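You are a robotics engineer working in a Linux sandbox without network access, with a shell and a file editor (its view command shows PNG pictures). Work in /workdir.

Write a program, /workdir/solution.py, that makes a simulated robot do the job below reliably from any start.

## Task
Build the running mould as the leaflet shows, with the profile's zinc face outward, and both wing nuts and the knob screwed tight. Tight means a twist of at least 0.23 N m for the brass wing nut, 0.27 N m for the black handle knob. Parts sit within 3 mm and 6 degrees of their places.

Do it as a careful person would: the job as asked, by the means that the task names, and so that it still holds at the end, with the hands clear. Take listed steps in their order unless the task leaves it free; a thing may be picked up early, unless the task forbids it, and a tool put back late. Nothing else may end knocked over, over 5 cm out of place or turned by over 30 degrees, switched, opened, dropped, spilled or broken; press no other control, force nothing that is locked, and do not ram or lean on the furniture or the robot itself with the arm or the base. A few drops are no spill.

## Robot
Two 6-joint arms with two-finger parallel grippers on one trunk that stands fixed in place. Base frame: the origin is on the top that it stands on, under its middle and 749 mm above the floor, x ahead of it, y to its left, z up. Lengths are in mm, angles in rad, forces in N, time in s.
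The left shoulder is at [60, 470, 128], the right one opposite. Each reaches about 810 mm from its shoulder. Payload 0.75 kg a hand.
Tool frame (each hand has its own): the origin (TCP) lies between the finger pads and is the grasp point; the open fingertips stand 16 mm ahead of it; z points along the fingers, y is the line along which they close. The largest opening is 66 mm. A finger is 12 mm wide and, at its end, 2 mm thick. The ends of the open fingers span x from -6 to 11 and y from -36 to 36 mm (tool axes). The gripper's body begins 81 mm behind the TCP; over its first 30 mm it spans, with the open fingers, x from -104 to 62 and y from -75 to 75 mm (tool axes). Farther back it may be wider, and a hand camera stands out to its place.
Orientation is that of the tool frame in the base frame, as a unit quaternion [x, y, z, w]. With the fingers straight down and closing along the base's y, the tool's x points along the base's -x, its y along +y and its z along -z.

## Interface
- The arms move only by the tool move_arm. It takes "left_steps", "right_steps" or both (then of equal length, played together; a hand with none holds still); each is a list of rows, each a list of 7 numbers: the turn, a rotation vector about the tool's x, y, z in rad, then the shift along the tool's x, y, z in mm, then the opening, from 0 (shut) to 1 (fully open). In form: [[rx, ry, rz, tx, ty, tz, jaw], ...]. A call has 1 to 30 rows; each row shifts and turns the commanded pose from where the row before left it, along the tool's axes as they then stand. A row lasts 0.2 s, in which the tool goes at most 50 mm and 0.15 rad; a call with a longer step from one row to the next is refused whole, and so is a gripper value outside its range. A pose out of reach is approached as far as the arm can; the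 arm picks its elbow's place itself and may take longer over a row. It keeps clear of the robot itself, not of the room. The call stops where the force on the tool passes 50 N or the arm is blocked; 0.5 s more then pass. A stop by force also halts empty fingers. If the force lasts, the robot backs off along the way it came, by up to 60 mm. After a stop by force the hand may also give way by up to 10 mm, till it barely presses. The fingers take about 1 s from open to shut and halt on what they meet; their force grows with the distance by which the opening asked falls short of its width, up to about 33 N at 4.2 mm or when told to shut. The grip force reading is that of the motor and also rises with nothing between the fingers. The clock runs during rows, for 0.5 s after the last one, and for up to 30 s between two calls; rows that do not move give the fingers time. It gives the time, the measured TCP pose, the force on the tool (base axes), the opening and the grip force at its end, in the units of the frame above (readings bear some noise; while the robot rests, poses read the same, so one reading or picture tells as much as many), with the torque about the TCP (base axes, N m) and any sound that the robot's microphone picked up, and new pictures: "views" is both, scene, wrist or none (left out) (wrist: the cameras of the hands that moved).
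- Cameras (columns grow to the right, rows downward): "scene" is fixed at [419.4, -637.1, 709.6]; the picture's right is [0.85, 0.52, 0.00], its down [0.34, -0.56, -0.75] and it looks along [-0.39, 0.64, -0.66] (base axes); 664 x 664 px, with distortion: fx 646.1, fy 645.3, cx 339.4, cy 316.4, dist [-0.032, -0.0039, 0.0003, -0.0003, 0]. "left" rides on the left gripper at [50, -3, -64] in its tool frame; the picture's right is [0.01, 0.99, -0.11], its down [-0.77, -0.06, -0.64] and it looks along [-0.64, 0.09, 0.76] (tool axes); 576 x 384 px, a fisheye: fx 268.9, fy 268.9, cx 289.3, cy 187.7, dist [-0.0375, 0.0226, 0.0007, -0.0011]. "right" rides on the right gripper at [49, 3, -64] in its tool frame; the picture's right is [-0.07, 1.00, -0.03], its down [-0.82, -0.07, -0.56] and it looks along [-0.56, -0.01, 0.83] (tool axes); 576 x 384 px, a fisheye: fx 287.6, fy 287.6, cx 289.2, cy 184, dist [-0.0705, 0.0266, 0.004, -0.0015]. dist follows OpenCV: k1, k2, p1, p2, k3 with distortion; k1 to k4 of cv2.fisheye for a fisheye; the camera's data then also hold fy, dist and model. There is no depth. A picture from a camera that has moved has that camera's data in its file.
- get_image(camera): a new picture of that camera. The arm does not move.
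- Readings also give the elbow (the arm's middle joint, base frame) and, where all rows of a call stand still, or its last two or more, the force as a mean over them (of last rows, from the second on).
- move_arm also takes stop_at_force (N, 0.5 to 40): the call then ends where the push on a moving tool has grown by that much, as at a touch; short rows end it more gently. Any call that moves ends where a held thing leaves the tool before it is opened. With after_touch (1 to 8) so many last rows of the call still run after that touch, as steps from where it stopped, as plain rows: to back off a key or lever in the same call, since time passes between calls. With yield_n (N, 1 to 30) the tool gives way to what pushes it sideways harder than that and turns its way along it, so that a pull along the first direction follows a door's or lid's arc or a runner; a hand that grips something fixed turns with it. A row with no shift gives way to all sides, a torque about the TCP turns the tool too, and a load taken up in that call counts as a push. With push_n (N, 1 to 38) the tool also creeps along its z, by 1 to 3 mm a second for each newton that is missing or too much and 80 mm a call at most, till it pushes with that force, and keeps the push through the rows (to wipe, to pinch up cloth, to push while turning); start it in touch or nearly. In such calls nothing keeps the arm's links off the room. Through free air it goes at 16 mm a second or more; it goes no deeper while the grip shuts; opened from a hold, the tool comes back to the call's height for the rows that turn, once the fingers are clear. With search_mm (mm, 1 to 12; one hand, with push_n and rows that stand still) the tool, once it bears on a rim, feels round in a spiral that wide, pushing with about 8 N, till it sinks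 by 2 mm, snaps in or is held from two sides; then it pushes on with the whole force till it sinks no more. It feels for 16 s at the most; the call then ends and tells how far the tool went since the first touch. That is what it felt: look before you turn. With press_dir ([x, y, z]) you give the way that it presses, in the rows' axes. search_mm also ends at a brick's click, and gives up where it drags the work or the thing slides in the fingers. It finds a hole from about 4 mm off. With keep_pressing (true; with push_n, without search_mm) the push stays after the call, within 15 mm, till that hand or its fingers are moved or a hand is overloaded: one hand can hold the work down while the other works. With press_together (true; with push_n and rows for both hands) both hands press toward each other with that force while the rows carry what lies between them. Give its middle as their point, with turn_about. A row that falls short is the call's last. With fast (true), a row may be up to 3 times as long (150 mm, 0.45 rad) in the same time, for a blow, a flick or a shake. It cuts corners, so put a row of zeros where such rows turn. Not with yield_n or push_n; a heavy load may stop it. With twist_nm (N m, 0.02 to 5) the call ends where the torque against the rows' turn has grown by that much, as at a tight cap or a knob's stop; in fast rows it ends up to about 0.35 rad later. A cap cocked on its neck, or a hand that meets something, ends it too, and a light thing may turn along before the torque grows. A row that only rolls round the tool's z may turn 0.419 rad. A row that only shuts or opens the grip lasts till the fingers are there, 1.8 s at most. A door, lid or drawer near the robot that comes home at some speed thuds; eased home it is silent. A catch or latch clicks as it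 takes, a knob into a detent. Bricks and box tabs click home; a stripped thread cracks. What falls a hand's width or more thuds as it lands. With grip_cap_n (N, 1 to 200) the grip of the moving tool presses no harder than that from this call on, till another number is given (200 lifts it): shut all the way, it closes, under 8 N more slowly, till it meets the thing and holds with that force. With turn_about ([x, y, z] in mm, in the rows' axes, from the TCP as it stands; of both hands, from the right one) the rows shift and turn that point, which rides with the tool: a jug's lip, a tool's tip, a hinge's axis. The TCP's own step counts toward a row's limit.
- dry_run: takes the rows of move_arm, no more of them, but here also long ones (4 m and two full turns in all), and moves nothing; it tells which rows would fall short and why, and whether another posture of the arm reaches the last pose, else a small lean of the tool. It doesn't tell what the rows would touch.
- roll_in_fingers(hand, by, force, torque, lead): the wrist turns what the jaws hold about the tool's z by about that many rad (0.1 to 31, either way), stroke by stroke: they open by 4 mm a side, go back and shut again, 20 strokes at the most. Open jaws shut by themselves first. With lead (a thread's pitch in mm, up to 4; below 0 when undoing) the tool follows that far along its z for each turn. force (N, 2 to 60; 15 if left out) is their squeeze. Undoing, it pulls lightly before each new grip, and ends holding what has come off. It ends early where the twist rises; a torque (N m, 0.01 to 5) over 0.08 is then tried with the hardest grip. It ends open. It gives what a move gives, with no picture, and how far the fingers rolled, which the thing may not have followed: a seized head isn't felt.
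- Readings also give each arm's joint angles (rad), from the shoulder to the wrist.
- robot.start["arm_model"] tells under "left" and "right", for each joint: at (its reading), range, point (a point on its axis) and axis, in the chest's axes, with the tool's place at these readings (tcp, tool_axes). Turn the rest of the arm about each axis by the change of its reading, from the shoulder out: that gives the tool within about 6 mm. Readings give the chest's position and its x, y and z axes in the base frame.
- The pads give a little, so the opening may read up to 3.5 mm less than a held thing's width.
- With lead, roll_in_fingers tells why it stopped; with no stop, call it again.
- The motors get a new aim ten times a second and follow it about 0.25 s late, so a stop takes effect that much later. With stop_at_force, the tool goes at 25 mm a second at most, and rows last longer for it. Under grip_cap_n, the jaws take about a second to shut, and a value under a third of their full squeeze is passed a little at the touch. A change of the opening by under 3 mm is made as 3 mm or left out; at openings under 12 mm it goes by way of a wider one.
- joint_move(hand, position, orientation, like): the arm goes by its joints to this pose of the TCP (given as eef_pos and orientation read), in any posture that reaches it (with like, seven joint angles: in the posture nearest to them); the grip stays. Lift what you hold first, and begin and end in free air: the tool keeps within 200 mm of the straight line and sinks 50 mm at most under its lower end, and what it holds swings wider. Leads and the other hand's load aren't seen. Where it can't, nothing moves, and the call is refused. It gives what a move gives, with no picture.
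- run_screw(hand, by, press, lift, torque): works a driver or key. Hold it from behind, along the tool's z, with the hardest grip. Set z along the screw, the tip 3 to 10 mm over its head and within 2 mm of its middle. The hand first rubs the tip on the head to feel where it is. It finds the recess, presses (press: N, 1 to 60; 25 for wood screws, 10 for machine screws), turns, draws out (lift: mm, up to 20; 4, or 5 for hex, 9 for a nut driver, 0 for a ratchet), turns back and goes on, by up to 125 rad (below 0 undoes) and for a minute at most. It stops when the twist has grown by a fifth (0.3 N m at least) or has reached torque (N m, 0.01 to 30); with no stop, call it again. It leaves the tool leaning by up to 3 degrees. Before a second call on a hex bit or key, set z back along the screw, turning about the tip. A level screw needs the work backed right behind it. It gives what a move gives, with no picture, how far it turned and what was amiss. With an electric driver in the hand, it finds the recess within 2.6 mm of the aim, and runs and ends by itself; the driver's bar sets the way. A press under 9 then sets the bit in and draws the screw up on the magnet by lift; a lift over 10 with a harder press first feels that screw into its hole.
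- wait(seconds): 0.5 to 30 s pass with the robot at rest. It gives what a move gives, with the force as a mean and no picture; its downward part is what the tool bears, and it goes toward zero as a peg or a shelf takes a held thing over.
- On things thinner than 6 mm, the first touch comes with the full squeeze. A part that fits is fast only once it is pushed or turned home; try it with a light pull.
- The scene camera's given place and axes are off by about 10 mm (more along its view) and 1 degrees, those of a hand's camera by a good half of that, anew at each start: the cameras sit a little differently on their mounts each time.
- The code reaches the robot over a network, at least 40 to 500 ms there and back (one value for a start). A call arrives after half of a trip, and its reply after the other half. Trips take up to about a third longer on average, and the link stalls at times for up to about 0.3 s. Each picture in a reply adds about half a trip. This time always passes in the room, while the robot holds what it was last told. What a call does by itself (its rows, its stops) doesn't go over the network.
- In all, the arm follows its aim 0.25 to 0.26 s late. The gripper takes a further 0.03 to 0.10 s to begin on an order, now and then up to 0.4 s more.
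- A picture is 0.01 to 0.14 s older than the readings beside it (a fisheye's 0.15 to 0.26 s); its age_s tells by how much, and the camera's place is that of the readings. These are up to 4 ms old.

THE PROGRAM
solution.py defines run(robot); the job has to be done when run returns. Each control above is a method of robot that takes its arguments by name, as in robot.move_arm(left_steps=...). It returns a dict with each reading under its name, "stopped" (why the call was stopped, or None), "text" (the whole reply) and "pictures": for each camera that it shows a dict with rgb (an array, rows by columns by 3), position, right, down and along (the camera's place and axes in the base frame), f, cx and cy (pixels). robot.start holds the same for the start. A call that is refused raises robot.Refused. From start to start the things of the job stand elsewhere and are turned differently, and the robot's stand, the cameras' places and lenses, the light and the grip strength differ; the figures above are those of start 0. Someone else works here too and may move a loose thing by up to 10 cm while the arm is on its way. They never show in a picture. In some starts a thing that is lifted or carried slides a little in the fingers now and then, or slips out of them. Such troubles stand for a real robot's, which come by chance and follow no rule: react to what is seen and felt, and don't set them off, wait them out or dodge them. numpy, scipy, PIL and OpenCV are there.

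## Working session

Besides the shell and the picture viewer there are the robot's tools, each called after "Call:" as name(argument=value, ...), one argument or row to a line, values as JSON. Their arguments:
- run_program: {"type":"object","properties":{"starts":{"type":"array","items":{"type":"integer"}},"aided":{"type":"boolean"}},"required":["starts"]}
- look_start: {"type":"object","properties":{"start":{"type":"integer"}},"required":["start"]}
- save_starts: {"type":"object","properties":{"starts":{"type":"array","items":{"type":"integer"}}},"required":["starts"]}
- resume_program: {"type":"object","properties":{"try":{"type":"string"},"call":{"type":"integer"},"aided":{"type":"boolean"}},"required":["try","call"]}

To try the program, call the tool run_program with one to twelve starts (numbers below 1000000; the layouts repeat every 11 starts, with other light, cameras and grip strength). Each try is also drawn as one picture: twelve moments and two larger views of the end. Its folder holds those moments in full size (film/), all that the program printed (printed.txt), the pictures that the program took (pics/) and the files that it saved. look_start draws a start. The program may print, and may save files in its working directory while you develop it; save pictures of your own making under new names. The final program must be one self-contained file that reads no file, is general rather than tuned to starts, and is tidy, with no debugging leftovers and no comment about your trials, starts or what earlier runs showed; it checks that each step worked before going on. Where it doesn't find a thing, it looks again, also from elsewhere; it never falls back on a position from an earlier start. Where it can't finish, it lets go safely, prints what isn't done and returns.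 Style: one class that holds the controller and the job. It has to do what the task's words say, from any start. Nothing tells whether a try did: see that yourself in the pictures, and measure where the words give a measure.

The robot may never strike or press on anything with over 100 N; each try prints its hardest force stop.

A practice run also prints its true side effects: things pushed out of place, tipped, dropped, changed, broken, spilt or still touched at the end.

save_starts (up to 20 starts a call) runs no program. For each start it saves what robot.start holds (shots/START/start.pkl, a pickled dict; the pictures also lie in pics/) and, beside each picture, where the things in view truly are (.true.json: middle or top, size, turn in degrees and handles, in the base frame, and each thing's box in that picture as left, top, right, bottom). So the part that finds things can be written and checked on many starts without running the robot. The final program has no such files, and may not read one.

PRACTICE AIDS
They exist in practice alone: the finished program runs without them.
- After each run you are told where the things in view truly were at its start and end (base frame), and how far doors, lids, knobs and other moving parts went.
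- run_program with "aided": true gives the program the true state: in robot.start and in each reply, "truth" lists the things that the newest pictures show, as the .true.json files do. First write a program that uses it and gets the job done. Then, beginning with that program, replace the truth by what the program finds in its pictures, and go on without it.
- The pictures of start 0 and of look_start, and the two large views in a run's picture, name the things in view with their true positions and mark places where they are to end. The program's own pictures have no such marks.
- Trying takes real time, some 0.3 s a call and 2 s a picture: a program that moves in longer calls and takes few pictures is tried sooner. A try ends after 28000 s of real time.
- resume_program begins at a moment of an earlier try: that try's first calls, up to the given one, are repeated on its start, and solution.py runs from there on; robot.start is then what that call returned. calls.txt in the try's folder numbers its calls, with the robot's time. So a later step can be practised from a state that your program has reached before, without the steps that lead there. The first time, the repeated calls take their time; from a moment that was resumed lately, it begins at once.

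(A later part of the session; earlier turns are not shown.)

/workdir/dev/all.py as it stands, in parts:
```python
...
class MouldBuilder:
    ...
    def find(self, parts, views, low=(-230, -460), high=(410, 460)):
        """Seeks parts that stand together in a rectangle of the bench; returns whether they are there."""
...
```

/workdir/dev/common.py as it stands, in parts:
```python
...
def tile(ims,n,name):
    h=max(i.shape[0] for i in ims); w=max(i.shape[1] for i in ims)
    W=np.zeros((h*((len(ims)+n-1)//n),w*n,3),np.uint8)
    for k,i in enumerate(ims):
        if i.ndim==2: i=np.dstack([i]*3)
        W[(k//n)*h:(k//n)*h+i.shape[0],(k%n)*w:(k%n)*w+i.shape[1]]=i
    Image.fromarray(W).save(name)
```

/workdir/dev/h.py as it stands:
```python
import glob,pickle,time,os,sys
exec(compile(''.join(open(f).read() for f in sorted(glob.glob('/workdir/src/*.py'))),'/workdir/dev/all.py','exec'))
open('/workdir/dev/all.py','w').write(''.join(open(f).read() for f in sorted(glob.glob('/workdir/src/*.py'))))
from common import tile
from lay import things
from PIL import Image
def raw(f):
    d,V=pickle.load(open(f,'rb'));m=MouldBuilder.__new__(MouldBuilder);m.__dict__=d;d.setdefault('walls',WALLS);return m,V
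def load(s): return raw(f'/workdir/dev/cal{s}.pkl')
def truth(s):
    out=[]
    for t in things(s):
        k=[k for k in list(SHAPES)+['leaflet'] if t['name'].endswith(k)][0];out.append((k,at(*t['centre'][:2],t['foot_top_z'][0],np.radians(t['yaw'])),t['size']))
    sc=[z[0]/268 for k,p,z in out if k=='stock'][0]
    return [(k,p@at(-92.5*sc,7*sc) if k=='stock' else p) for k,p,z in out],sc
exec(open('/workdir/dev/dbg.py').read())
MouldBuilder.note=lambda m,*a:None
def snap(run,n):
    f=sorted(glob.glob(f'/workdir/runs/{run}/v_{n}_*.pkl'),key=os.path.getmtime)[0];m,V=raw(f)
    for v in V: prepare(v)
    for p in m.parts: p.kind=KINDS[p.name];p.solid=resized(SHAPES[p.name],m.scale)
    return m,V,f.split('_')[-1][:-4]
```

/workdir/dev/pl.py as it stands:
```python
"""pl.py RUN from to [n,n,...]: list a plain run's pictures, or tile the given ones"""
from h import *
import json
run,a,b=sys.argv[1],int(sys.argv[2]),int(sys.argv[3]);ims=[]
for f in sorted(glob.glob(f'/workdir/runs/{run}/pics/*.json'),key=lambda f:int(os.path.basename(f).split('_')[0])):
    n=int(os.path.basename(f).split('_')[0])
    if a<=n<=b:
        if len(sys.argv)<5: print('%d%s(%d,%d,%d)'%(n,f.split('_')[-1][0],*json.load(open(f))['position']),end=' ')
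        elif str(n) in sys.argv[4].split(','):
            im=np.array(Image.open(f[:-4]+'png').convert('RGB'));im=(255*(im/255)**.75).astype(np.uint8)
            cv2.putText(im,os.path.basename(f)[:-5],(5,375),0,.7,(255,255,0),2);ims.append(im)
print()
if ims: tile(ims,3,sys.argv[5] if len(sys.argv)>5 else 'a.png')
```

Call:
run_program(
  starts=[5000,5001,5002,5003,5004,5005,5006,5007,5008,5009,5010],
)

```text
start 5000: the program ran to its end; ended at 2300 s after 1617 calls; force stops 0; side effects: none; picture: runs/049_start5000/film.png
truly, at the start (base frame, mm): slotted beech slipper middle [53.0, -131.0, 57.0], turned 110.0 degrees; notched pine stock middle [-66.0, 218.0, 57.0], turned 115.0 degrees; zinc profile plate middle [81.0, 233.0, 54.0], turned -98.0 degrees; red-headed locking pin middle [66.0, 120.0, 37.0], turned 62.0 degrees; dark wooden brace middle [51.0, -254.0, 1.0], turned -179.0 degrees; dark wooden brace middle [-3.0, -334.0, 1.0], turned -179.0 degrees; brass wing nut middle [214.0, 46.0, 5.0], turned 91.0 degrees; brass wing nut middle [192.0, 183.0, 5.0], turned 71.0 degrees; black handle knob middle [239.0, 321.0, 23.0], turned 120.0 degrees; slotted wooden block middle [79.0, 218.0, 7.0], turned 82.0 degrees
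truly, at the end (base frame, mm): slotted beech slipper middle [184.0, -44.0, 57.0], turned -151.0 degrees; notched pine stock middle [97.0, -83.0, 57.0], turned -151.0 degrees; zinc profile plate middle [69.0, -93.0, 54.0], turned -151.0 degrees; red-headed locking pin middle [184.0, -44.0, 61.0], turned -59.0 degrees; dark wooden brace middle [87.0, -46.0, 89.0], turned -123.0 degrees; dark wooden brace middle [131.0, -124.0, 101.0], turned 1.0 degrees; brass wing nut middle [227.0, -124.0, 117.0], turned 132.0 degrees; brass wing nut middle [140.0, 36.0, 105.0], turned -166.0 degrees; black handle knob middle [34.0, -126.0, 136.0], turned -58.0 degrees
The running mould is built and screwed tight.

start 5001: the program ran to its end; ended at 2329 s after 2226 calls; force stops 0; side effects: none; picture: runs/049_start5001/film.png
truly, at the start (base frame, mm): slotted beech slipper middle [55.0, -169.0, 55.0], turned 79.0 degrees; notched pine stock middle [-29.0, 215.0, 55.0], turned 115.0 degrees; zinc profile plate middle [97.0, 247.0, 52.0], turned -86.0 degrees; red-headed locking pin middle [105.0, 137.0, 36.0], turned 16.0 degrees; dark wooden brace middle [173.0, -238.0, 1.0], turned -178.0 degrees; dark wooden brace middle [42.0, -347.0, 1.0], turned -170.0 degrees; brass wing nut middle [208.0, 123.0, 4.0], turned 100.0 degrees; brass wing nut middle [244.0, 166.0, 4.0], turned 130.0 degrees; black handle knob middle [187.0, 300.0, 22.0], turned 95.0 degrees; slotted wooden block middle [98.0, 232.0, 7.0], turned 94.0 degrees
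truly, at the end (base frame, mm): slotted beech slipper middle [200.0, -28.0, 55.0], turned 140.0 degrees; notched pine stock middle [134.0, 38.0, 55.0], turned 139.0 degrees; zinc profile plate middle [116.0, 60.0, 52.0], turned 139.0 degrees; red-headed locking pin middle [200.0, -28.0, 59.0], turned 154.0 degrees; dark wooden brace middle [165.0, 59.0, 86.0], turned 167.0 degrees; dark wooden brace middle [108.0, -8.0, 98.0], turned 111.0 degrees; brass wing nut middle [143.0, -95.0, 114.0], turned -39.0 degrees; brass wing nut middle [257.0, 39.0, 101.0], turned -2.0 degrees; black handle knob middle [74.0, 80.0, 132.0], turned 93.0 degrees
Mishap: the brace isn't where it should be.
Mishap: the brace isn't where it should be.
The running mould is built and screwed tight.

start 5002: the program ran to its end; ended at 2070 s after 1275 calls; force stops 0; side effects: none; picture: runs/049_start5002/film.png
truly, at the start (base frame, mm): slotted beech slipper middle [99.0, -156.0, 54.0], turned 94.0 degrees; notched pine stock middle [-124.0, 128.0, 55.0], turned 93.0 degrees; zinc profile plate middle [58.0, 217.0, 52.0], turned -66.0 degrees; red-headed locking pin middle [101.0, 120.0, 36.0], turned 1.0 degrees; dark wooden brace middle [95.0, -257.0, 2.0], turned -178.0 degrees; dark wooden brace middle [89.0, -332.0, 2.0], turned 179.0 degrees; brass wing nut middle [154.0, 80.0, 6.0], turned 99.0 degrees; brass wing nut middle [205.0, 173.0, 6.0], turned 72.0 degrees; black handle knob middle [72.0, 337.0, 23.0], turned 68.0 degrees; slotted wooden block middle [64.0, 204.0, 8.0], turned 114.0 degrees
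truly, at the end (base frame, mm): slotted beech slipper middle [188.0, -7.0, 54.0], turned -141.0 degrees; notched pine stock middle [116.0, -58.0, 55.0], turned -141.0 degrees; zinc profile plate middle [91.0, -71.0, 52.0], turned -141.0 degrees; red-headed locking pin middle [189.0, -7.0, 58.0], turned -144.0 degrees; dark wooden brace middle [100.0, -25.0, 84.0], turned -112.0 degrees; dark wooden brace middle [154.0, -90.0, 96.0], turned -169.0 degrees; brass wing nut middle [135.0, 59.0, 99.0], turned -151.0 degrees; brass wing nut middle [242.0, -73.0, 111.0], turned 58.0 degrees; black handle knob middle [65.0, -108.0, 128.0], turned 142.0 degrees
The running mould is built and screwed tight.

start 5003: the program ran to its end; ended at 2801 s after 1694 calls; force stops 0; side effects: none; picture: runs/049_start5003/film.png
truly, at the start (base frame, mm): slotted beech slipper middle [38.0, -144.0, 58.0], turned 103.0 degrees; notched pine stock middle [-65.0, 192.0, 59.0], turned 94.0 degrees; zinc profile plate middle [52.0, 234.0, 55.0], turned -110.0 degrees; red-headed locking pin middle [15.0, 132.0, 40.0], turned -169.0 degrees; dark wooden brace middle [94.0, -247.0, 5.0], turned -168.0 degrees; dark wooden brace middle [104.0, -304.0, 5.0], turned -177.0 degrees; brass wing nut middle [185.0, 125.0, 8.0], turned 75.0 degrees; brass wing nut middle [207.0, 219.0, 8.0], turned 127.0 degrees; black handle knob middle [161.0, 377.0, 26.0], turned 91.0 degrees
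truly, at the end (base frame, mm): slotted beech slipper middle [183.0, 12.0, 58.0], turned -142.0 degrees; notched pine stock middle [107.0, -39.0, 59.0], turned -142.0 degrees; zinc profile plate middle [83.0, -52.0, 55.0], turned -142.0 degrees; red-headed locking pin middle [183.0, 12.0, 62.0], turned 50.0 degrees; dark wooden brace middle [147.0, -73.0, 101.0], turned 10.0 degrees; dark wooden brace middle [92.0, -3.0, 89.0], turned -113.0 degrees; brass wing nut middle [237.0, -56.0, 116.0], turned 103.0 degrees; brass wing nut middle [129.0, 81.0, 104.0], turned -100.0 degrees; black handle knob middle [55.0, -89.0, 134.0], turned 148.0 degrees
Mishap: the plate isn't where it should be.
The running mould is built and screwed tight.

start 5004: the program ran to its end; ended at 2245 s after 1296 calls; force stops 0; side effects: none; picture: runs/049_start5004/film.png
truly, at the start (base frame, mm): slotted beech slipper middle [190.0, 134.0, 59.0], turned -88.0 degrees; notched pine stock middle [210.0, -280.0, 60.0], turned -71.0 degrees; zinc profile plate middle [299.0, -130.0, 56.0], turned 96.0 degrees; red-headed locking pin middle [287.0, -21.0, 41.0], turned -84.0 degrees; dark wooden brace middle [75.0, 245.0, 6.0], turned 11.0 degrees; dark wooden brace middle [234.0, 351.0, 6.0], turned 15.0 degrees; brass wing nut middle [106.0, -183.0, 9.0], turned -116.0 degrees; brass wing nut middle [67.0, -98.0, 9.0], turned -103.0 degrees; black handle knob middle [113.0, -295.0, 27.0], turned -41.0 degrees; leaflet middle [445.0, 41.0, 129.0], turned -78.0 degrees; slotted wooden block middle [298.0, -115.0, 12.0], turned -84.0 degrees
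truly, at the end (base frame, mm): slotted beech slipper middle [200.0, -16.0, 59.0], turned 137.0 degrees; notched pine stock middle [138.0, 52.0, 60.0], turned 137.0 degrees; zinc profile plate middle [121.0, 75.0, 56.0], turned 137.0 degrees; red-headed locking pin middle [200.0, -16.0, 63.0], turned 56.0 degrees; dark wooden brace middle [169.0, 73.0, 90.0], turned -15.0 degrees; dark wooden brace middle [110.0, 8.0, 102.0], turned 108.0 degrees; brass wing nut middle [140.0, -80.0, 118.0], turned 35.0 degrees; brass wing nut middle [261.0, 48.0, 106.0], turned -55.0 degrees; black handle knob middle [80.0, 97.0, 136.0], turned -10.0 degrees
Mishap: the left arm was stopped on its way.
The running mould is built and screwed tight.

start 5005: the program ran to its end; ended at 2015 s after 1549 calls; force stops 4, the hardest at 77 N; side effects: none; picture: runs/049_start5005/film.png
truly, at the start (base frame, mm): slotted beech slipper middle [87.0, -123.0, 54.0], turned 97.0 degrees; notched pine stock middle [-130.0, 235.0, 54.0], turned 95.0 degrees; zinc profile plate middle [94.0, 183.0, 51.0], turned -91.0 degrees; red-headed locking pin middle [92.0, 68.0, 34.0], turned 139.0 degrees; dark wooden brace middle [77.0, -234.0, -3.0], turned -155.0 degrees; dark wooden brace middle [-25.0, -332.0, -3.0], turned -179.0 degrees; brass wing nut middle [145.0, 43.0, 1.0], turned 103.0 degrees; brass wing nut middle [235.0, 116.0, 1.0], turned 95.0 degrees; black handle knob middle [168.0, 293.0, 20.0], turned 81.0 degrees; slotted wooden block middle [93.0, 168.0, 3.0], turned 89.0 degrees
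truly, at the end (base frame, mm): slotted beech slipper middle [118.0, 25.0, 54.0], turned 138.0 degrees; notched pine stock middle [51.0, 96.0, 54.0], turned 138.0 degrees; zinc profile plate middle [32.0, 120.0, 51.0], turned 138.0 degrees; red-headed locking pin middle [118.0, 26.0, 58.0], turned -87.0 degrees; dark wooden brace middle [83.0, 118.0, 86.0], turned 166.0 degrees; dark wooden brace middle [23.0, 50.0, 99.0], turned -70.0 degrees; brass wing nut middle [-2.0, 135.0, 115.0], turned -76.0 degrees; brass wing nut middle [180.0, 94.0, 103.0], turned 85.0 degrees
Mishap: the nut has left the fingers.
Mishap: the nut is nowhere to be seen.
Mishap: the left hand doesn't get to its place.
Mishap: the left arm was stopped on its way.
Mishap: the left arm was stopped on its way.
Mishap: the left arm was stopped on its way.
Mishap: the left arm was stopped on its way.
Mishap: the left arm was stopped on its way.
Not done: low wing nut, high wing nut, knob.

start 5006: the program ran to its end; ended at 2615 s after 1719 calls; force stops 0; side effects: none; picture: runs/049_start5006/film.png
truly, at the start (base frame, mm): slotted beech slipper middle [15.0, -126.0, 52.0], turned 92.0 degrees; notched pine stock middle [-11.0, 195.0, 53.0], turned 84.0 degrees; zinc profile plate middle [118.0, 172.0, 49.0], turned -91.0 degrees; red-headed locking pin middle [116.0, 65.0, 34.0], turned -92.0 degrees; dark wooden brace middle [31.0, -229.0, 0.0], turned 169.0 degrees; dark wooden brace middle [-10.0, -311.0, 0.0], turned -164.0 degrees; brass wing nut middle [188.0, -3.0, 3.0], turned 103.0 degrees; brass wing nut middle [236.0, 223.0, 3.0], turned 90.0 degrees; black handle knob middle [183.0, 315.0, 21.0], turned 42.0 degrees; slotted wooden block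 middle [118.0, 157.0, 6.0], turned 89.0 degrees
truly, at the end (base frame, mm): slotted beech slipper middle [229.0, -66.0, 52.0], turned -172.0 degrees; notched pine stock middle [141.0, -72.0, 53.0], turned -172.0 degrees; zinc profile plate middle [113.0, -72.0, 49.0], turned -172.0 degrees; red-headed locking pin middle [230.0, -67.0, 56.0], turned 127.0 degrees; dark wooden brace middle [144.0, -36.0, 82.0], turned 36.0 degrees; dark wooden brace middle [156.0, -121.0, 94.0], turned -20.0 degrees; brass wing nut middle [242.0, -150.0, 109.0], turned 58.0 degrees; brass wing nut middle [217.0, 18.0, 97.0], turned 62.0 degrees; black handle knob middle [72.0, -89.0, 126.0], turned 52.0 degrees
Mishap: the right arm was stopped on its way.
The running mould is built and screwed tight.

start 5007: the program ran to its end; ended at 1919 s after 1247 calls; force stops 0; side effects: none; picture: runs/049_start5007/film.png
truly, at the start (base frame, mm): slotted beech slipper middle [142.0, 179.0, 58.0], turned -88.0 degrees; notched pine stock middle [241.0, -266.0, 58.0], turned -127.0 degrees; zinc profile plate middle [138.0, -150.0, 55.0], turned 86.0 degrees; red-headed locking pin middle [146.0, -40.0, 39.0], turned -16.0 degrees; dark wooden brace middle [167.0, 275.0, 3.0], turned -5.0 degrees; dark wooden brace middle [198.0, 329.0, 3.0], turned -11.0 degrees; brass wing nut middle [53.0, -82.0, 7.0], turned -100.0 degrees; brass wing nut middle [-19.0, -173.0, 7.0], turned -55.0 degrees; black handle knob middle [9.0, -292.0, 25.0], turned -83.0 degrees; leaflet middle [482.0, -18.0, 125.0], turned -98.0 degrees; slotted wooden block middle [139.0, -135.0, 10.0], turned -94.0 degrees
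truly, at the end (base frame, mm): slotted beech slipper middle [307.0, -26.0, 58.0], turned 160.0 degrees; notched pine stock middle [223.0, 11.0, 58.0], turned 160.0 degrees; zinc profile plate middle [198.0, 25.0, 55.0], turned 160.0 degrees; red-headed locking pin middle [307.0, -26.0, 62.0], turned -156.0 degrees; dark wooden brace middle [244.0, 43.0, 89.0], turned -172.0 degrees; dark wooden brace middle [214.0, -39.0, 101.0], turned 132.0 degrees; brass wing nut middle [337.0, 58.0, 105.0], turned 170.0 degrees; brass wing nut middle [277.0, -109.0, 117.0], turned -67.0 degrees; black handle knob middle [151.0, 29.0, 135.0], turned 24.0 degrees
The running mould is built and screwed tight.

start 5008: the program ran to its end; ended at 1869 s after 1244 calls; force stops 0; side effects: none; picture: runs/049_start5008/film.png
truly, at the start (base frame, mm): slotted beech slipper middle [112.0, -106.0, 56.0], turned 81.0 degrees; notched pine stock middle [-120.0, 204.0, 57.0], turned 87.0 degrees; zinc profile plate middle [109.0, 236.0, 53.0], turned -84.0 degrees; red-headed locking pin middle [120.0, 129.0, 38.0], turned -104.0 degrees; dark wooden brace middle [136.0, -224.0, 3.0], turned -180.0 degrees; dark wooden brace middle [173.0, -287.0, 3.0], turned -169.0 degrees; brass wing nut middle [193.0, 87.0, 7.0], turned 86.0 degrees; brass wing nut middle [234.0, 170.0, 7.0], turned 65.0 degrees; black handle knob middle [173.0, 357.0, 25.0], turned 136.0 degrees; slotted wooden block middle [110.0, 222.0, 9.0], turned 96.0 degrees
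truly, at the end (base frame, mm): slotted beech slipper middle [183.0, -62.0, 56.0], turned 128.0 degrees; notched pine stock middle [133.0, 13.0, 57.0], turned 128.0 degrees; zinc profile plate middle [120.0, 37.0, 53.0], turned 128.0 degrees; red-headed locking pin middle [183.0, -62.0, 60.0], turned -96.0 degrees; dark wooden brace middle [167.0, 28.0, 87.0], turned 156.0 degrees; dark wooden brace middle [100.0, -24.0, 99.0], turned -80.0 degrees; brass wing nut middle [116.0, -115.0, 114.0], turned -41.0 degrees; brass wing nut middle [251.0, -9.0, 102.0], turned 49.0 degrees; black handle knob middle [84.0, 66.0, 131.0], turned 128.0 degrees
The running mould is built and screwed tight.

start 5009: the program ran to its end; ended at 2291 s after 1589 calls; force stops 0; side effects: none; picture: runs/049_start5009/film.png
truly, at the start (base frame, mm): slotted beech slipper middle [168.0, 153.0, 54.0], turned -107.0 degrees; notched pine stock middle [142.0, -214.0, 54.0], turned 107.0 degrees; zinc profile plate middle [224.0, -156.0, 51.0], turned -68.0 degrees; red-headed locking pin middle [262.0, -252.0, 36.0], turned 147.0 degrees; dark wooden brace middle [158.0, 271.0, 3.0], turned 12.0 degrees; dark wooden brace middle [149.0, 342.0, 3.0], turned 11.0 degrees; brass wing nut middle [10.0, -106.0, 6.0], turned -115.0 degrees; brass wing nut middle [-3.0, -208.0, 6.0], turned -81.0 degrees; black handle knob middle [38.0, -285.0, 23.0], turned -61.0 degrees; leaflet middle [453.0, 197.0, 128.0], turned -98.0 degrees; slotted wooden block middle [229.0, -169.0, 9.0], turned 112.0 degrees
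truly, at the end (base frame, mm): slotted beech slipper middle [194.0, 30.0, 54.0], turned -50.0 degrees; notched pine stock middle [246.0, -40.0, 54.0], turned -50.0 degrees; zinc profile plate middle [259.0, -63.0, 51.0], turned -50.0 degrees; red-headed locking pin middle [195.0, 30.0, 58.0], turned 98.0 degrees; dark wooden brace middle [212.0, -56.0, 83.0], turned 158.0 degrees; dark wooden brace middle [276.0, -2.0, 95.0], turned 102.0 degrees; brass wing nut middle [65.0, -27.0, 6.0], turned -115.0 degrees; brass wing nut middle [130.0, -23.0, 98.0], turned -118.0 degrees; black handle knob middle [38.0, -285.0, 23.0], turned -61.0 degrees; leaflet middle [453.0, 197.0, 128.0], turned -98.0 degrees
Mishap: the plate isn't where it should be.
Mishap: the nut isn't where it should be.
Mishap: the high wing nut is out of reach.
Mishap: the high wing nut is out of reach.
Mishap: the high wing nut is out of reach.
Mishap: the high wing nut is out of reach.
Mishap: the high wing nut is out of reach.
Mishap: the high wing nut is out of reach.
Mishap: the high wing nut is out of reach.
Not done: high wing nut, knob.

start 5010: the program ran to its end; ended at 2753 s after 1678 calls; force stops 0; side effects: none; picture: runs/049_start5010/film.png
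truly, at the start (base frame, mm): slotted beech slipper middle [97.0, -110.0, 52.0], turned 81.0 degrees; notched pine stock middle [-41.0, 232.0, 52.0], turned 113.0 degrees; zinc profile plate middle [54.0, 195.0, 49.0], turned -80.0 degrees; red-headed locking pin middle [71.0, 94.0, 34.0], turned -55.0 degrees; dark wooden brace middle [145.0, -205.0, 1.0], turned -174.0 degrees; dark wooden brace middle [-42.0, -332.0, 1.0], turned 166.0 degrees; brass wing nut middle [90.0, 45.0, 5.0], turned 44.0 degrees; brass wing nut middle [254.0, 150.0, 5.0], turned 95.0 degrees; black handle knob middle [115.0, 212.0, 21.0], turned 73.0 degrees; slotted wooden block middle [57.0, 181.0, 7.0], turned 100.0 degrees
truly, at the end (base frame, mm): slotted beech slipper middle [214.0, -55.0, 52.0], turned -173.0 degrees; notched pine stock middle [129.0, -59.0, 52.0], turned -173.0 degrees; zinc profile plate middle [103.0, -58.0, 49.0], turned -173.0 degrees; red-headed locking pin middle [215.0, -55.0, 55.0], turned -48.0 degrees; dark wooden brace middle [143.0, -105.0, 92.0], turned -21.0 degrees; dark wooden brace middle [133.0, -24.0, 81.0], turned 35.0 degrees; brass wing nut middle [225.0, -136.0, 106.0], turned 177.0 degrees; brass wing nut middle [204.0, 27.0, 95.0], turned 177.0 degrees; black handle knob middle [62.0, -74.0, 123.0], turned 18.0 degrees
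The running mould is built and screwed tight.
```

```bash
cd /workdir; cd dev; python3 pl.py 048_start5005 900 1700; ls ../runs/049_start5005/pics | wc -l; python3 pl.py 049_start5005 900 1700
```

```text
452
908l(238,-43,176) 910r(214,-267,218) 916l(241,-43,168) 919r(214,-267,218) 931l(241,-42,155) 933r(214,-267,218) 938l(240,-41,211) 940r(214,-267,218) 946r(220,-49,284) 950r(151,45,273) 954r(129,-53,276) 959r(290,38,295) 965l(206,48,241) 969l(205,48,211) 983r(264,-181,235) 987r(264,-177,208) 1105r(215,-141,316) 1109r(72,-123,301) 1114r(109,32,309) 1120r(135,-216,302) 1124r(117,-136,212) 1128r(359,-233,240) 1132r(230,-209,250) 1136r(352,-90,235) 1141r(247,-178,299) 1145r(360,-210,330) 1150r(190,-28,309) 1156r(279,-13,283) 1162l(319,197,291) 1166l(217,317,310) 1170l(-38,171,336) 1174l(-19,267,297) 1179l(-123,299,304) 1183l(-4,221,339) 1187l(73,-12,352) 1191l(156,61,304) 1195l(106,230,369) 1199l(106,290,350) 1206r(317,-192,300) 1210r(222,-318,315) 1214r(-40,-168,344) 1218r(-19,-263,299) 1223r(-120,-305,307) 1227r(-3,-230,344) 1231r(66,3,362) 1235r(147,-64,314) 1239r(99,-237,374) 1243r(107,-297,350) 1257r(218,-122,340) 1262r(58,-164,322) 1266r(127,-48,307) 1270r(307,-63,281) 1276l(176,444,333) 1280l(260,263,302) 1284l(102,281,312) 1288l(49,380,277) 1304l(-22,252,98) 1308l(-21,254,70) 1325l(-21,252,92) 1334l(233,-36,172) 1336r(222,-249,223) 1342l(233,-37,166) 1344r(222,-249,223) 1354l(233,-36,166) 1356r(222,-249,223) 1362l(233,-36,164) 1364r(222,-249,223) 1367l(232,-35,169) 1369r(222,-249,223) 1387l(232,-34,169) 1389r(222,-249,223) 1397l(232,-33,171) 1399r(222,-249,223) 1405l(232,-32,170) 1407r(222,-249,223) 1414l(233,-31,169) 1416r(222,-249,223) 1429l(233,-29,165) 1431r(222,-249,223) 1436l(233,-28,166) 1438r(293,-219,214) 1442l(231,-27,167) 1444r(293,-219,214) 1448l(231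,-25,166) 1450r(293,-219,214) 1458l(230,-23,166) 1460r(293,-219,214) 1466l(230,-21,166) 1468r(293,-219,214) 1476l(230,-19,166) 1478r(293,-219,214) 1481l(229,-17,167) 1483r(293,-219,214) 1493l(227,-16,166) 1495r(293,-219,214) 1507l(226,-15,166) 1509r(293,-219,214) 1513l(223,-15,166) 1515r(293,-219,214) 1524l(221,-14,166) 1526r(293,-219,214) 1536l(218,-12,166) 1538r(293,-219,214) 1543l(218,-10,168) 1545r(274,-206,201) 1549l(214,-10,168) 1551r(274,-206,201) 
```

```bash
cd /workdir/dev; python3 pl.py 049_start5005 0 9999 987,1105,1124,1132,1325,1344,1431,1551,1549 a.png; sed -n '975,1100p' ../runs/049_start5005/calls.txt | awk '{printf "%s:%.1f%s ",$1,$2-t,substr($4,1,1);t=$2}'; echo; tail -42 ../runs/049_start5005/calls.txt | awk '{printf "%s:%.1f%s ",$1,$2-t,substr($4,1,1);t=$2}'
```

```text
975:1219.4m 976:1.5m 977:2.4m 978:1.5m 979:8.4m 980:1.5m 981:2.4m 982:1.4m 983:8.0m 984:1.5m 985:2.5m 986:1.4m 987:6.8m 988:1.4m 989:0.9m 990:0.8m 991:0.8m 992:0.8m 993:0.8m 994:0.9m 995:0.8m 996:0.8m 997:0.8m 998:0.9m 999:0.8m 1000:0.8m 1001:0.8m 1002:0.9m 1003:0.8m 1004:0.8m 1005:0.9m 1006:0.8m 1007:0.8m 1008:0.8m 1009:0.9m 1010:0.8m 1011:0.8m 1012:0.8m 1013:0.9m 1014:0.8m 1015:0.9m 1016:2.0m 1017:2.3m 1018:1.9m 1019:3.2m 1020:9.0m 1021:1.4m 1022:2.4m 1023:1.4m 1024:11.3m 1025:1.4m 1026:2.4m 1027:1.5m 1028:7.6m 1029:1.5m 1030:0.8j 1031:1.6m 1032:2.3m 1033:1.8m 1034:0.8j 1035:1.6m 1036:2.3m 1037:2.0m 1038:4.0m 1039:0.9j 1040:4.4m 1041:0.8j 1042:4.3m 1043:0.8j 1044:1.1w 1045:0.2g 1046:2.7m 1047:0.8j 1048:1.2w 1049:0.1g 1050:6.7m 1051:2.9m 1052:0.8j 1053:1.1w 1054:0.1g 1055:6.8m 1056:1.2m 1057:0.9j 1058:1.1w 1059:0.1g 1060:7.8m 1061:0.9j 1062:1.1w 1063:0.1g 1064:6.8m 1065:0.8j 1066:1.1w 1067:0.1g 1068:3.6m 1069:0.8j 1070:1.1w 1071:0.2g 1072:5.9m 1073:0.9j 1074:1.1w 1075:0.1g 1076:7.8m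 1077:1.0m 1078:0.8j 1079:1.2w 1080:0.1g 1081:6.2m 1082:0.8j 1083:1.1w 1084:0.1g 1085:6.8m 1086:2.7m 1087:0.9j 1088:1.1w 1089:0.1g 1090:6.8m 1091:2.4m 1092:0.8j 1093:1.1w 1094:0.1g 1095:8.4m 1096:0.8j 1097:6.3m 1098:0.8j 1099:1.1w 1100:0.1g 
1507:1948.0j 1508:4.9m 1509:0.8j 1510:3.1m 1511:0.9j 1512:2.2m 1513:0.8j 1514:1.6m 1515:0.9j 1516:2.3m 1517:0.9j 1518:2.2m 1519:0.8j 1520:1.7m 1521:0.8j 1522:3.6m 1523:0.9j 1524:2.2m 1525:0.8j 1526:1.7m 1527:0.8j 1528:2.1m 1529:0.9j 1530:2.2m 1531:0.8j 1532:1.6m 1533:0.9j 1534:2.1m 1535:0.9j 1536:2.2m 1537:0.8j 1538:1.6m 1539:0.9j 1540:2.0m 1541:0.9j 1542:0.9j 1543:0.9j 1544:1.6m 1545:2.3m 1546:1.8m 1547:5.0m 1548:0.9j 
```

View /workdir/dev/a.png

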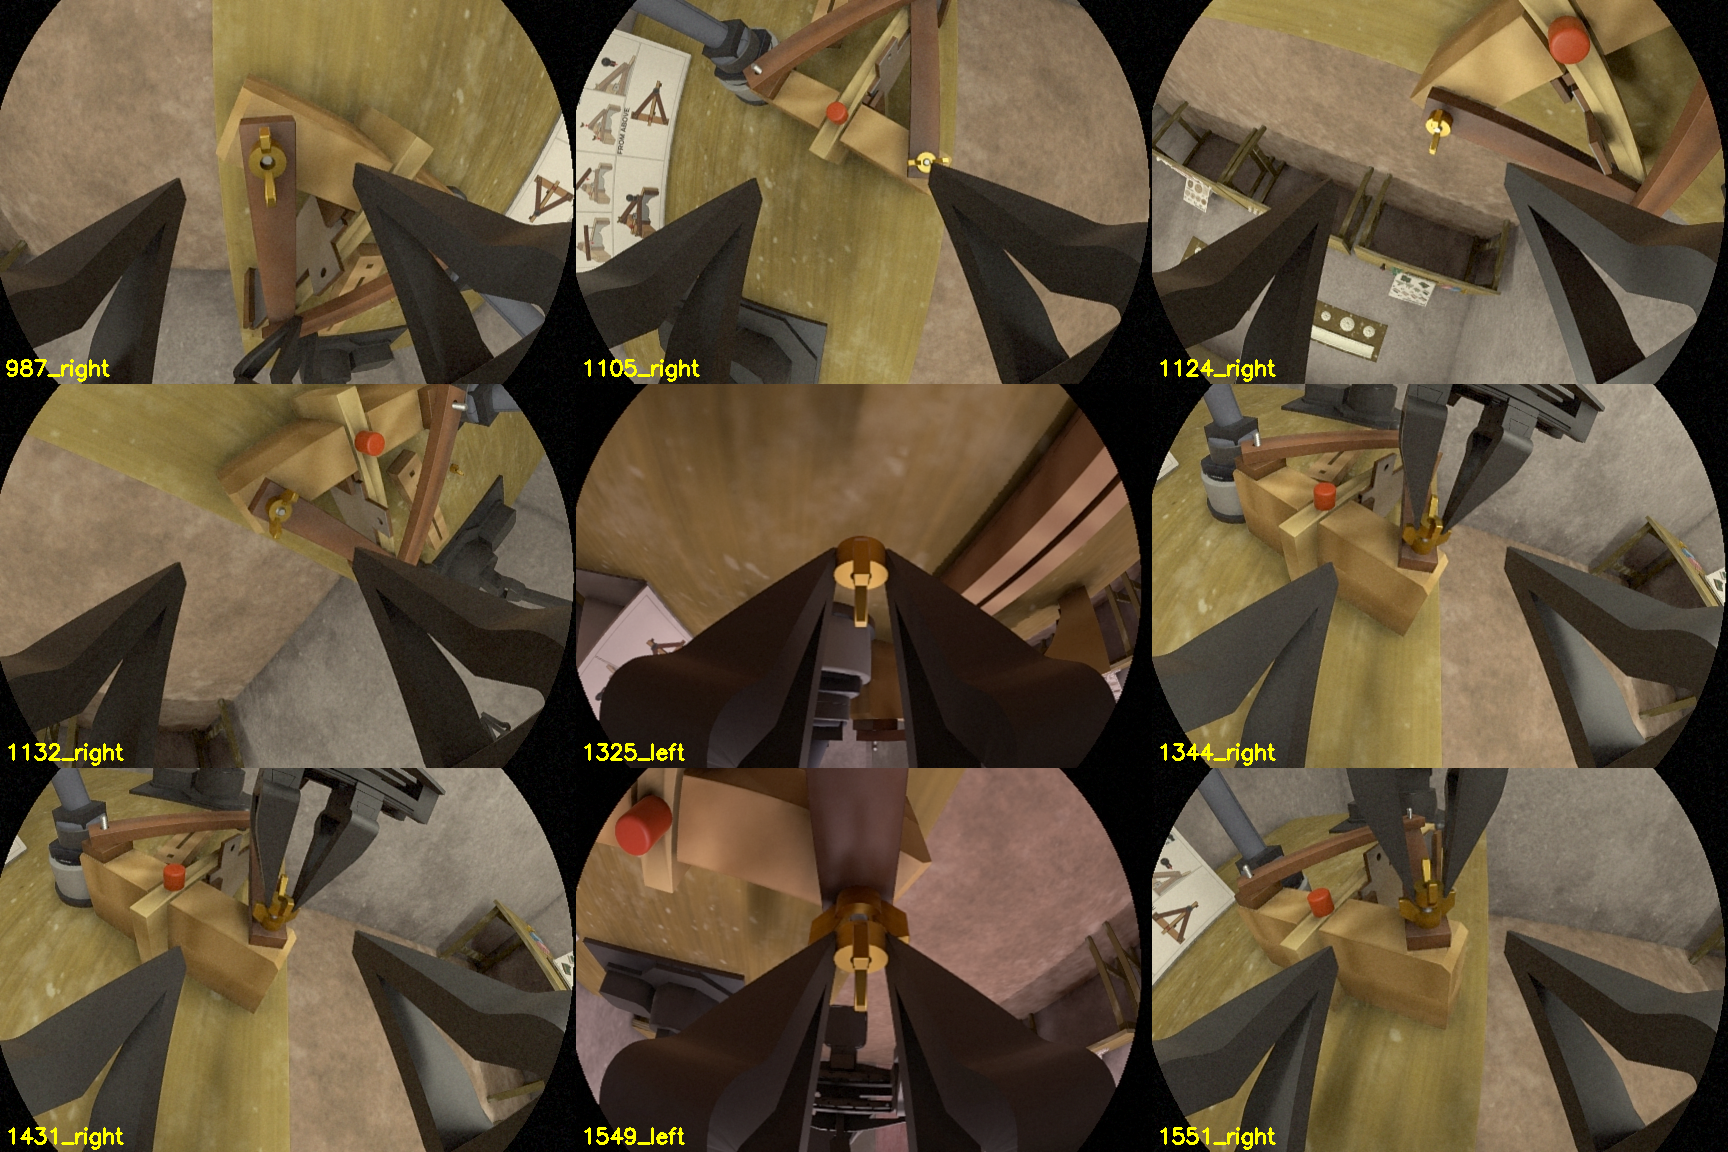

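```bash
cd /workdir
ls runs/049_start5005/film; cd dev; python3 - <<'E'
from h import *
fs=sorted(glob.glob('/workdir/runs/049_start5005/film/*'))[-4:]
ims=[np.array(Image.open(f).convert('RGB')) for f in fs];print(ims[0].shape)
tile([(255*(i/255)**.7).astype(np.uint8) for i in ims],2,'a.png')
E
```

```text
00_0s.png
01_50s.png
02_95s.png
03_181s.png
04_304s.png
05_477s.png
06_729s.png
07_903s.png
08_1114s.png
09_1387s.png
10_1714s.png
11_2015s.png
(400, 640, 3)
```

View /workdir/dev/a.png

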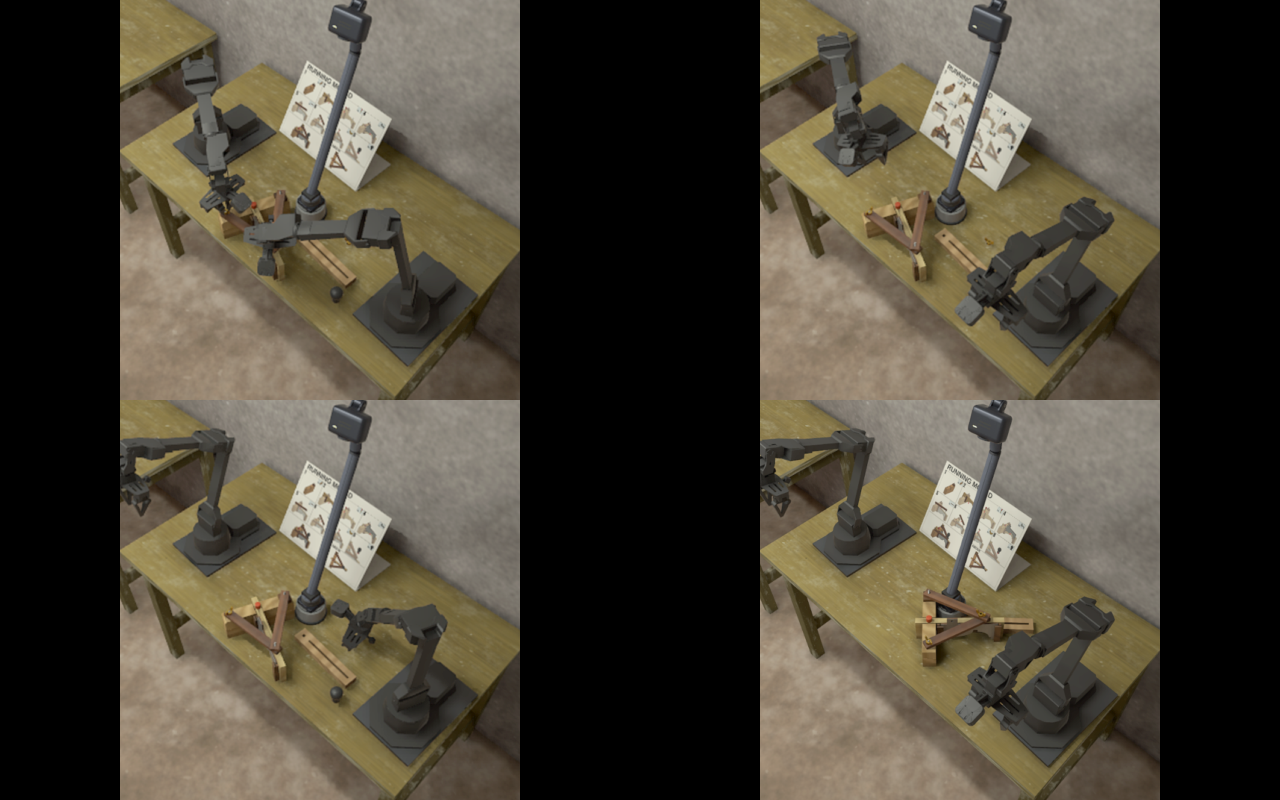

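```bash
cd /workdir && cat > solution.py <<'E'
import numpy as np
def run(robot):
    def show(tag,r,pic=False):
        s=''
        if pic:
            t=robot.get_image(camera='right').get('truth') or []
            s=[(x['name'][-4:],x['centre'],x['yaw'],x['tilt']) for x in t if x['name'].endswith('slipper') or x['name'].endswith('nut') and x['centre'][2]>50]
        print(tag,r['right_eef_pos'],r['right_finger_gap'],r['right_ft_torque'][2],r['right_ft_force'],r['right_joint angles'][6],r['left_eef_pos'] if pic else '',r['left_finger_gap'] if pic else '',s,(r.get('stopped') or '')[:60])
    show('0',robot.start,True);robot.get_image(camera='left');robot.get_image(camera='scene')
    a=np.diff(np.r_[0,0.012:0.05:0.012, 0.08:0.75:0.03])
    for k,d in enumerate(a):
        r=robot.move_arm(right_steps=[[0,0,float(d),0,0,0,0]])
        if k%2==0: show(k,r,k%8==2)
E
```

```text
(no output)
```

Call:
resume_program(
  try="049_start5005",
  call=988,
  aided=true,
)

```text
start 5005: the program ran to its end; ended at 1284 s after 34 calls; force stops 0; side effects: horse brace1 is still touched; horse brace2 is still touched; horse nut2 is still touched; picture: runs/050_start5005/film.png
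truly, at the start (base frame, mm): slotted beech slipper middle [87.0, -123.0, 54.0], turned 97.0 degrees; notched pine stock middle [-130.0, 235.0, 54.0], turned 95.0 degrees; zinc profile plate middle [94.0, 183.0, 51.0], turned -91.0 degrees; red-headed locking pin middle [92.0, 68.0, 34.0], turned 139.0 degrees; dark wooden brace middle [77.0, -234.0, -3.0], turned -155.0 degrees; dark wooden brace middle [-25.0, -332.0, -3.0], turned -179.0 degrees; brass wing nut middle [145.0, 43.0, 1.0], turned 103.0 degrees; brass wing nut middle [235.0, 116.0, 1.0], turned 95.0 degrees; black handle knob middle [168.0, 293.0, 20.0], turned 81.0 degrees; slotted wooden block middle [93.0, 168.0, 3.0], turned 89.0 degrees
truly, at the end (base frame, mm): slotted beech slipper middle [165.0, -91.0, 54.0], turned 70.0 degrees; notched pine stock middle [204.0, -2.0, 54.0], turned 71.0 degrees; zinc profile plate middle [218.0, 23.0, 51.0], turned 71.0 degrees; red-headed locking pin middle [165.0, -91.0, 58.0], turned -152.0 degrees; dark wooden brace middle [236.0, -24.0, 86.0], turned 98.0 degrees; dark wooden brace middle [150.0, 7.0, 99.0], turned -138.0 degrees; brass wing nut middle [-6.0, 176.0, 1.0], turned -76.0 degrees; brass wing nut middle [252.0, -122.0, 103.0], turned 33.0 degrees; black handle knob middle [168.0, 293.0, 20.0], turned 81.0 degrees; slotted wooden block middle [97.0, 168.0, 3.0], turned 89.0 degrees
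0 [252.4, -124.4, 114.4] 15.6 0.02 [2.1, 3.8, 2.1] 0.325 [211.1, 61.4, 110.6] 26.1 [('pper', [165.0, -91.0, 54.0], 70.0, 0), (' nut', [252.0, -123.0, 103.0], 75.0, 0)] 
0 [252.5, -124.4, 114.4] 15.6 0.08 [-1.2, -1.1, -0.3] 0.325    
2 [252.5, -124.5, 114.4] 15.6 0.24 [-0.3, -0.8, -0.7] 0.347 [211.1, 61.5, 110.6] 26.1 [('pper', [165.0, -91.0, 54.0], 70.0, 0), (' nut', [252.0, -123.0, 103.0], 73.0, 0)] 
4 [252.5, -124.7, 114.4] 15.6 0.22 [0.2, -1.9, 0.1] 0.391    
6 [252.5, -124.8, 114.4] 15.6 0.25 [0.0, -2.5, 0.0] 0.447    
8 [252.6, -124.9, 114.4] 15.6 0.24 [3.2, 3.2, 3.2] 0.513    
10 [252.7, -124.9, 114.4] 15.6 0.24 [-0.8, -1.9, 0.1] 0.572 [211.1, 61.5, 110.6] 26.1 [('pper', [164.0, -92.0, 54.0], 70.0, 0), (' nut', [251.0, -123.0, 103.0], 61.0, 0)] 
12 [252.9, -125.1, 114.4] 15.6 0.29 [2.9, 4.0, 3.2] 0.632    
14 [252.9, -125.1, 114.4] 15.6 0.26 [3.7, 3.8, 3.6] 0.689    
16 [253.0, -125.2, 114.4] 15.6 0.29 [3.3, 2.5, 2.9] 0.749    
18 [253.0, -125.2, 114.4] 15.6 0.28 [3.3, 3.9, 2.4] 0.806 [211.1, 61.5, 110.6] 26.1 [('pper', [165.0, -91.0, 54.0], 70.0, 0), (' nut', [252.0, -123.0, 103.0], 47.0, 0)] 
20 [253.1, -125.3, 114.3] 15.6 0.32 [3.4, 3.6, 1.9] 0.874    
22 [253.1, -125.3, 114.3] 15.6 0.32 [-0.4, -3.0, -0.1] 0.934    
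24 [253.2, -125.3, 114.3] 15.6 0.33 [2.6, 2.1, 2.0] 0.993    
26 [253.2, -125.3, 114.3] 15.6 0.32 [0.4, -0.3, 1.1] 1.052 [211.0, 61.6, 110.6] 26.1 [('pper', [165.0, -91.0, 54.0], 70.0, 0), (' nut', [252.0, -122.0, 103.0], 33.0, 0)]
```

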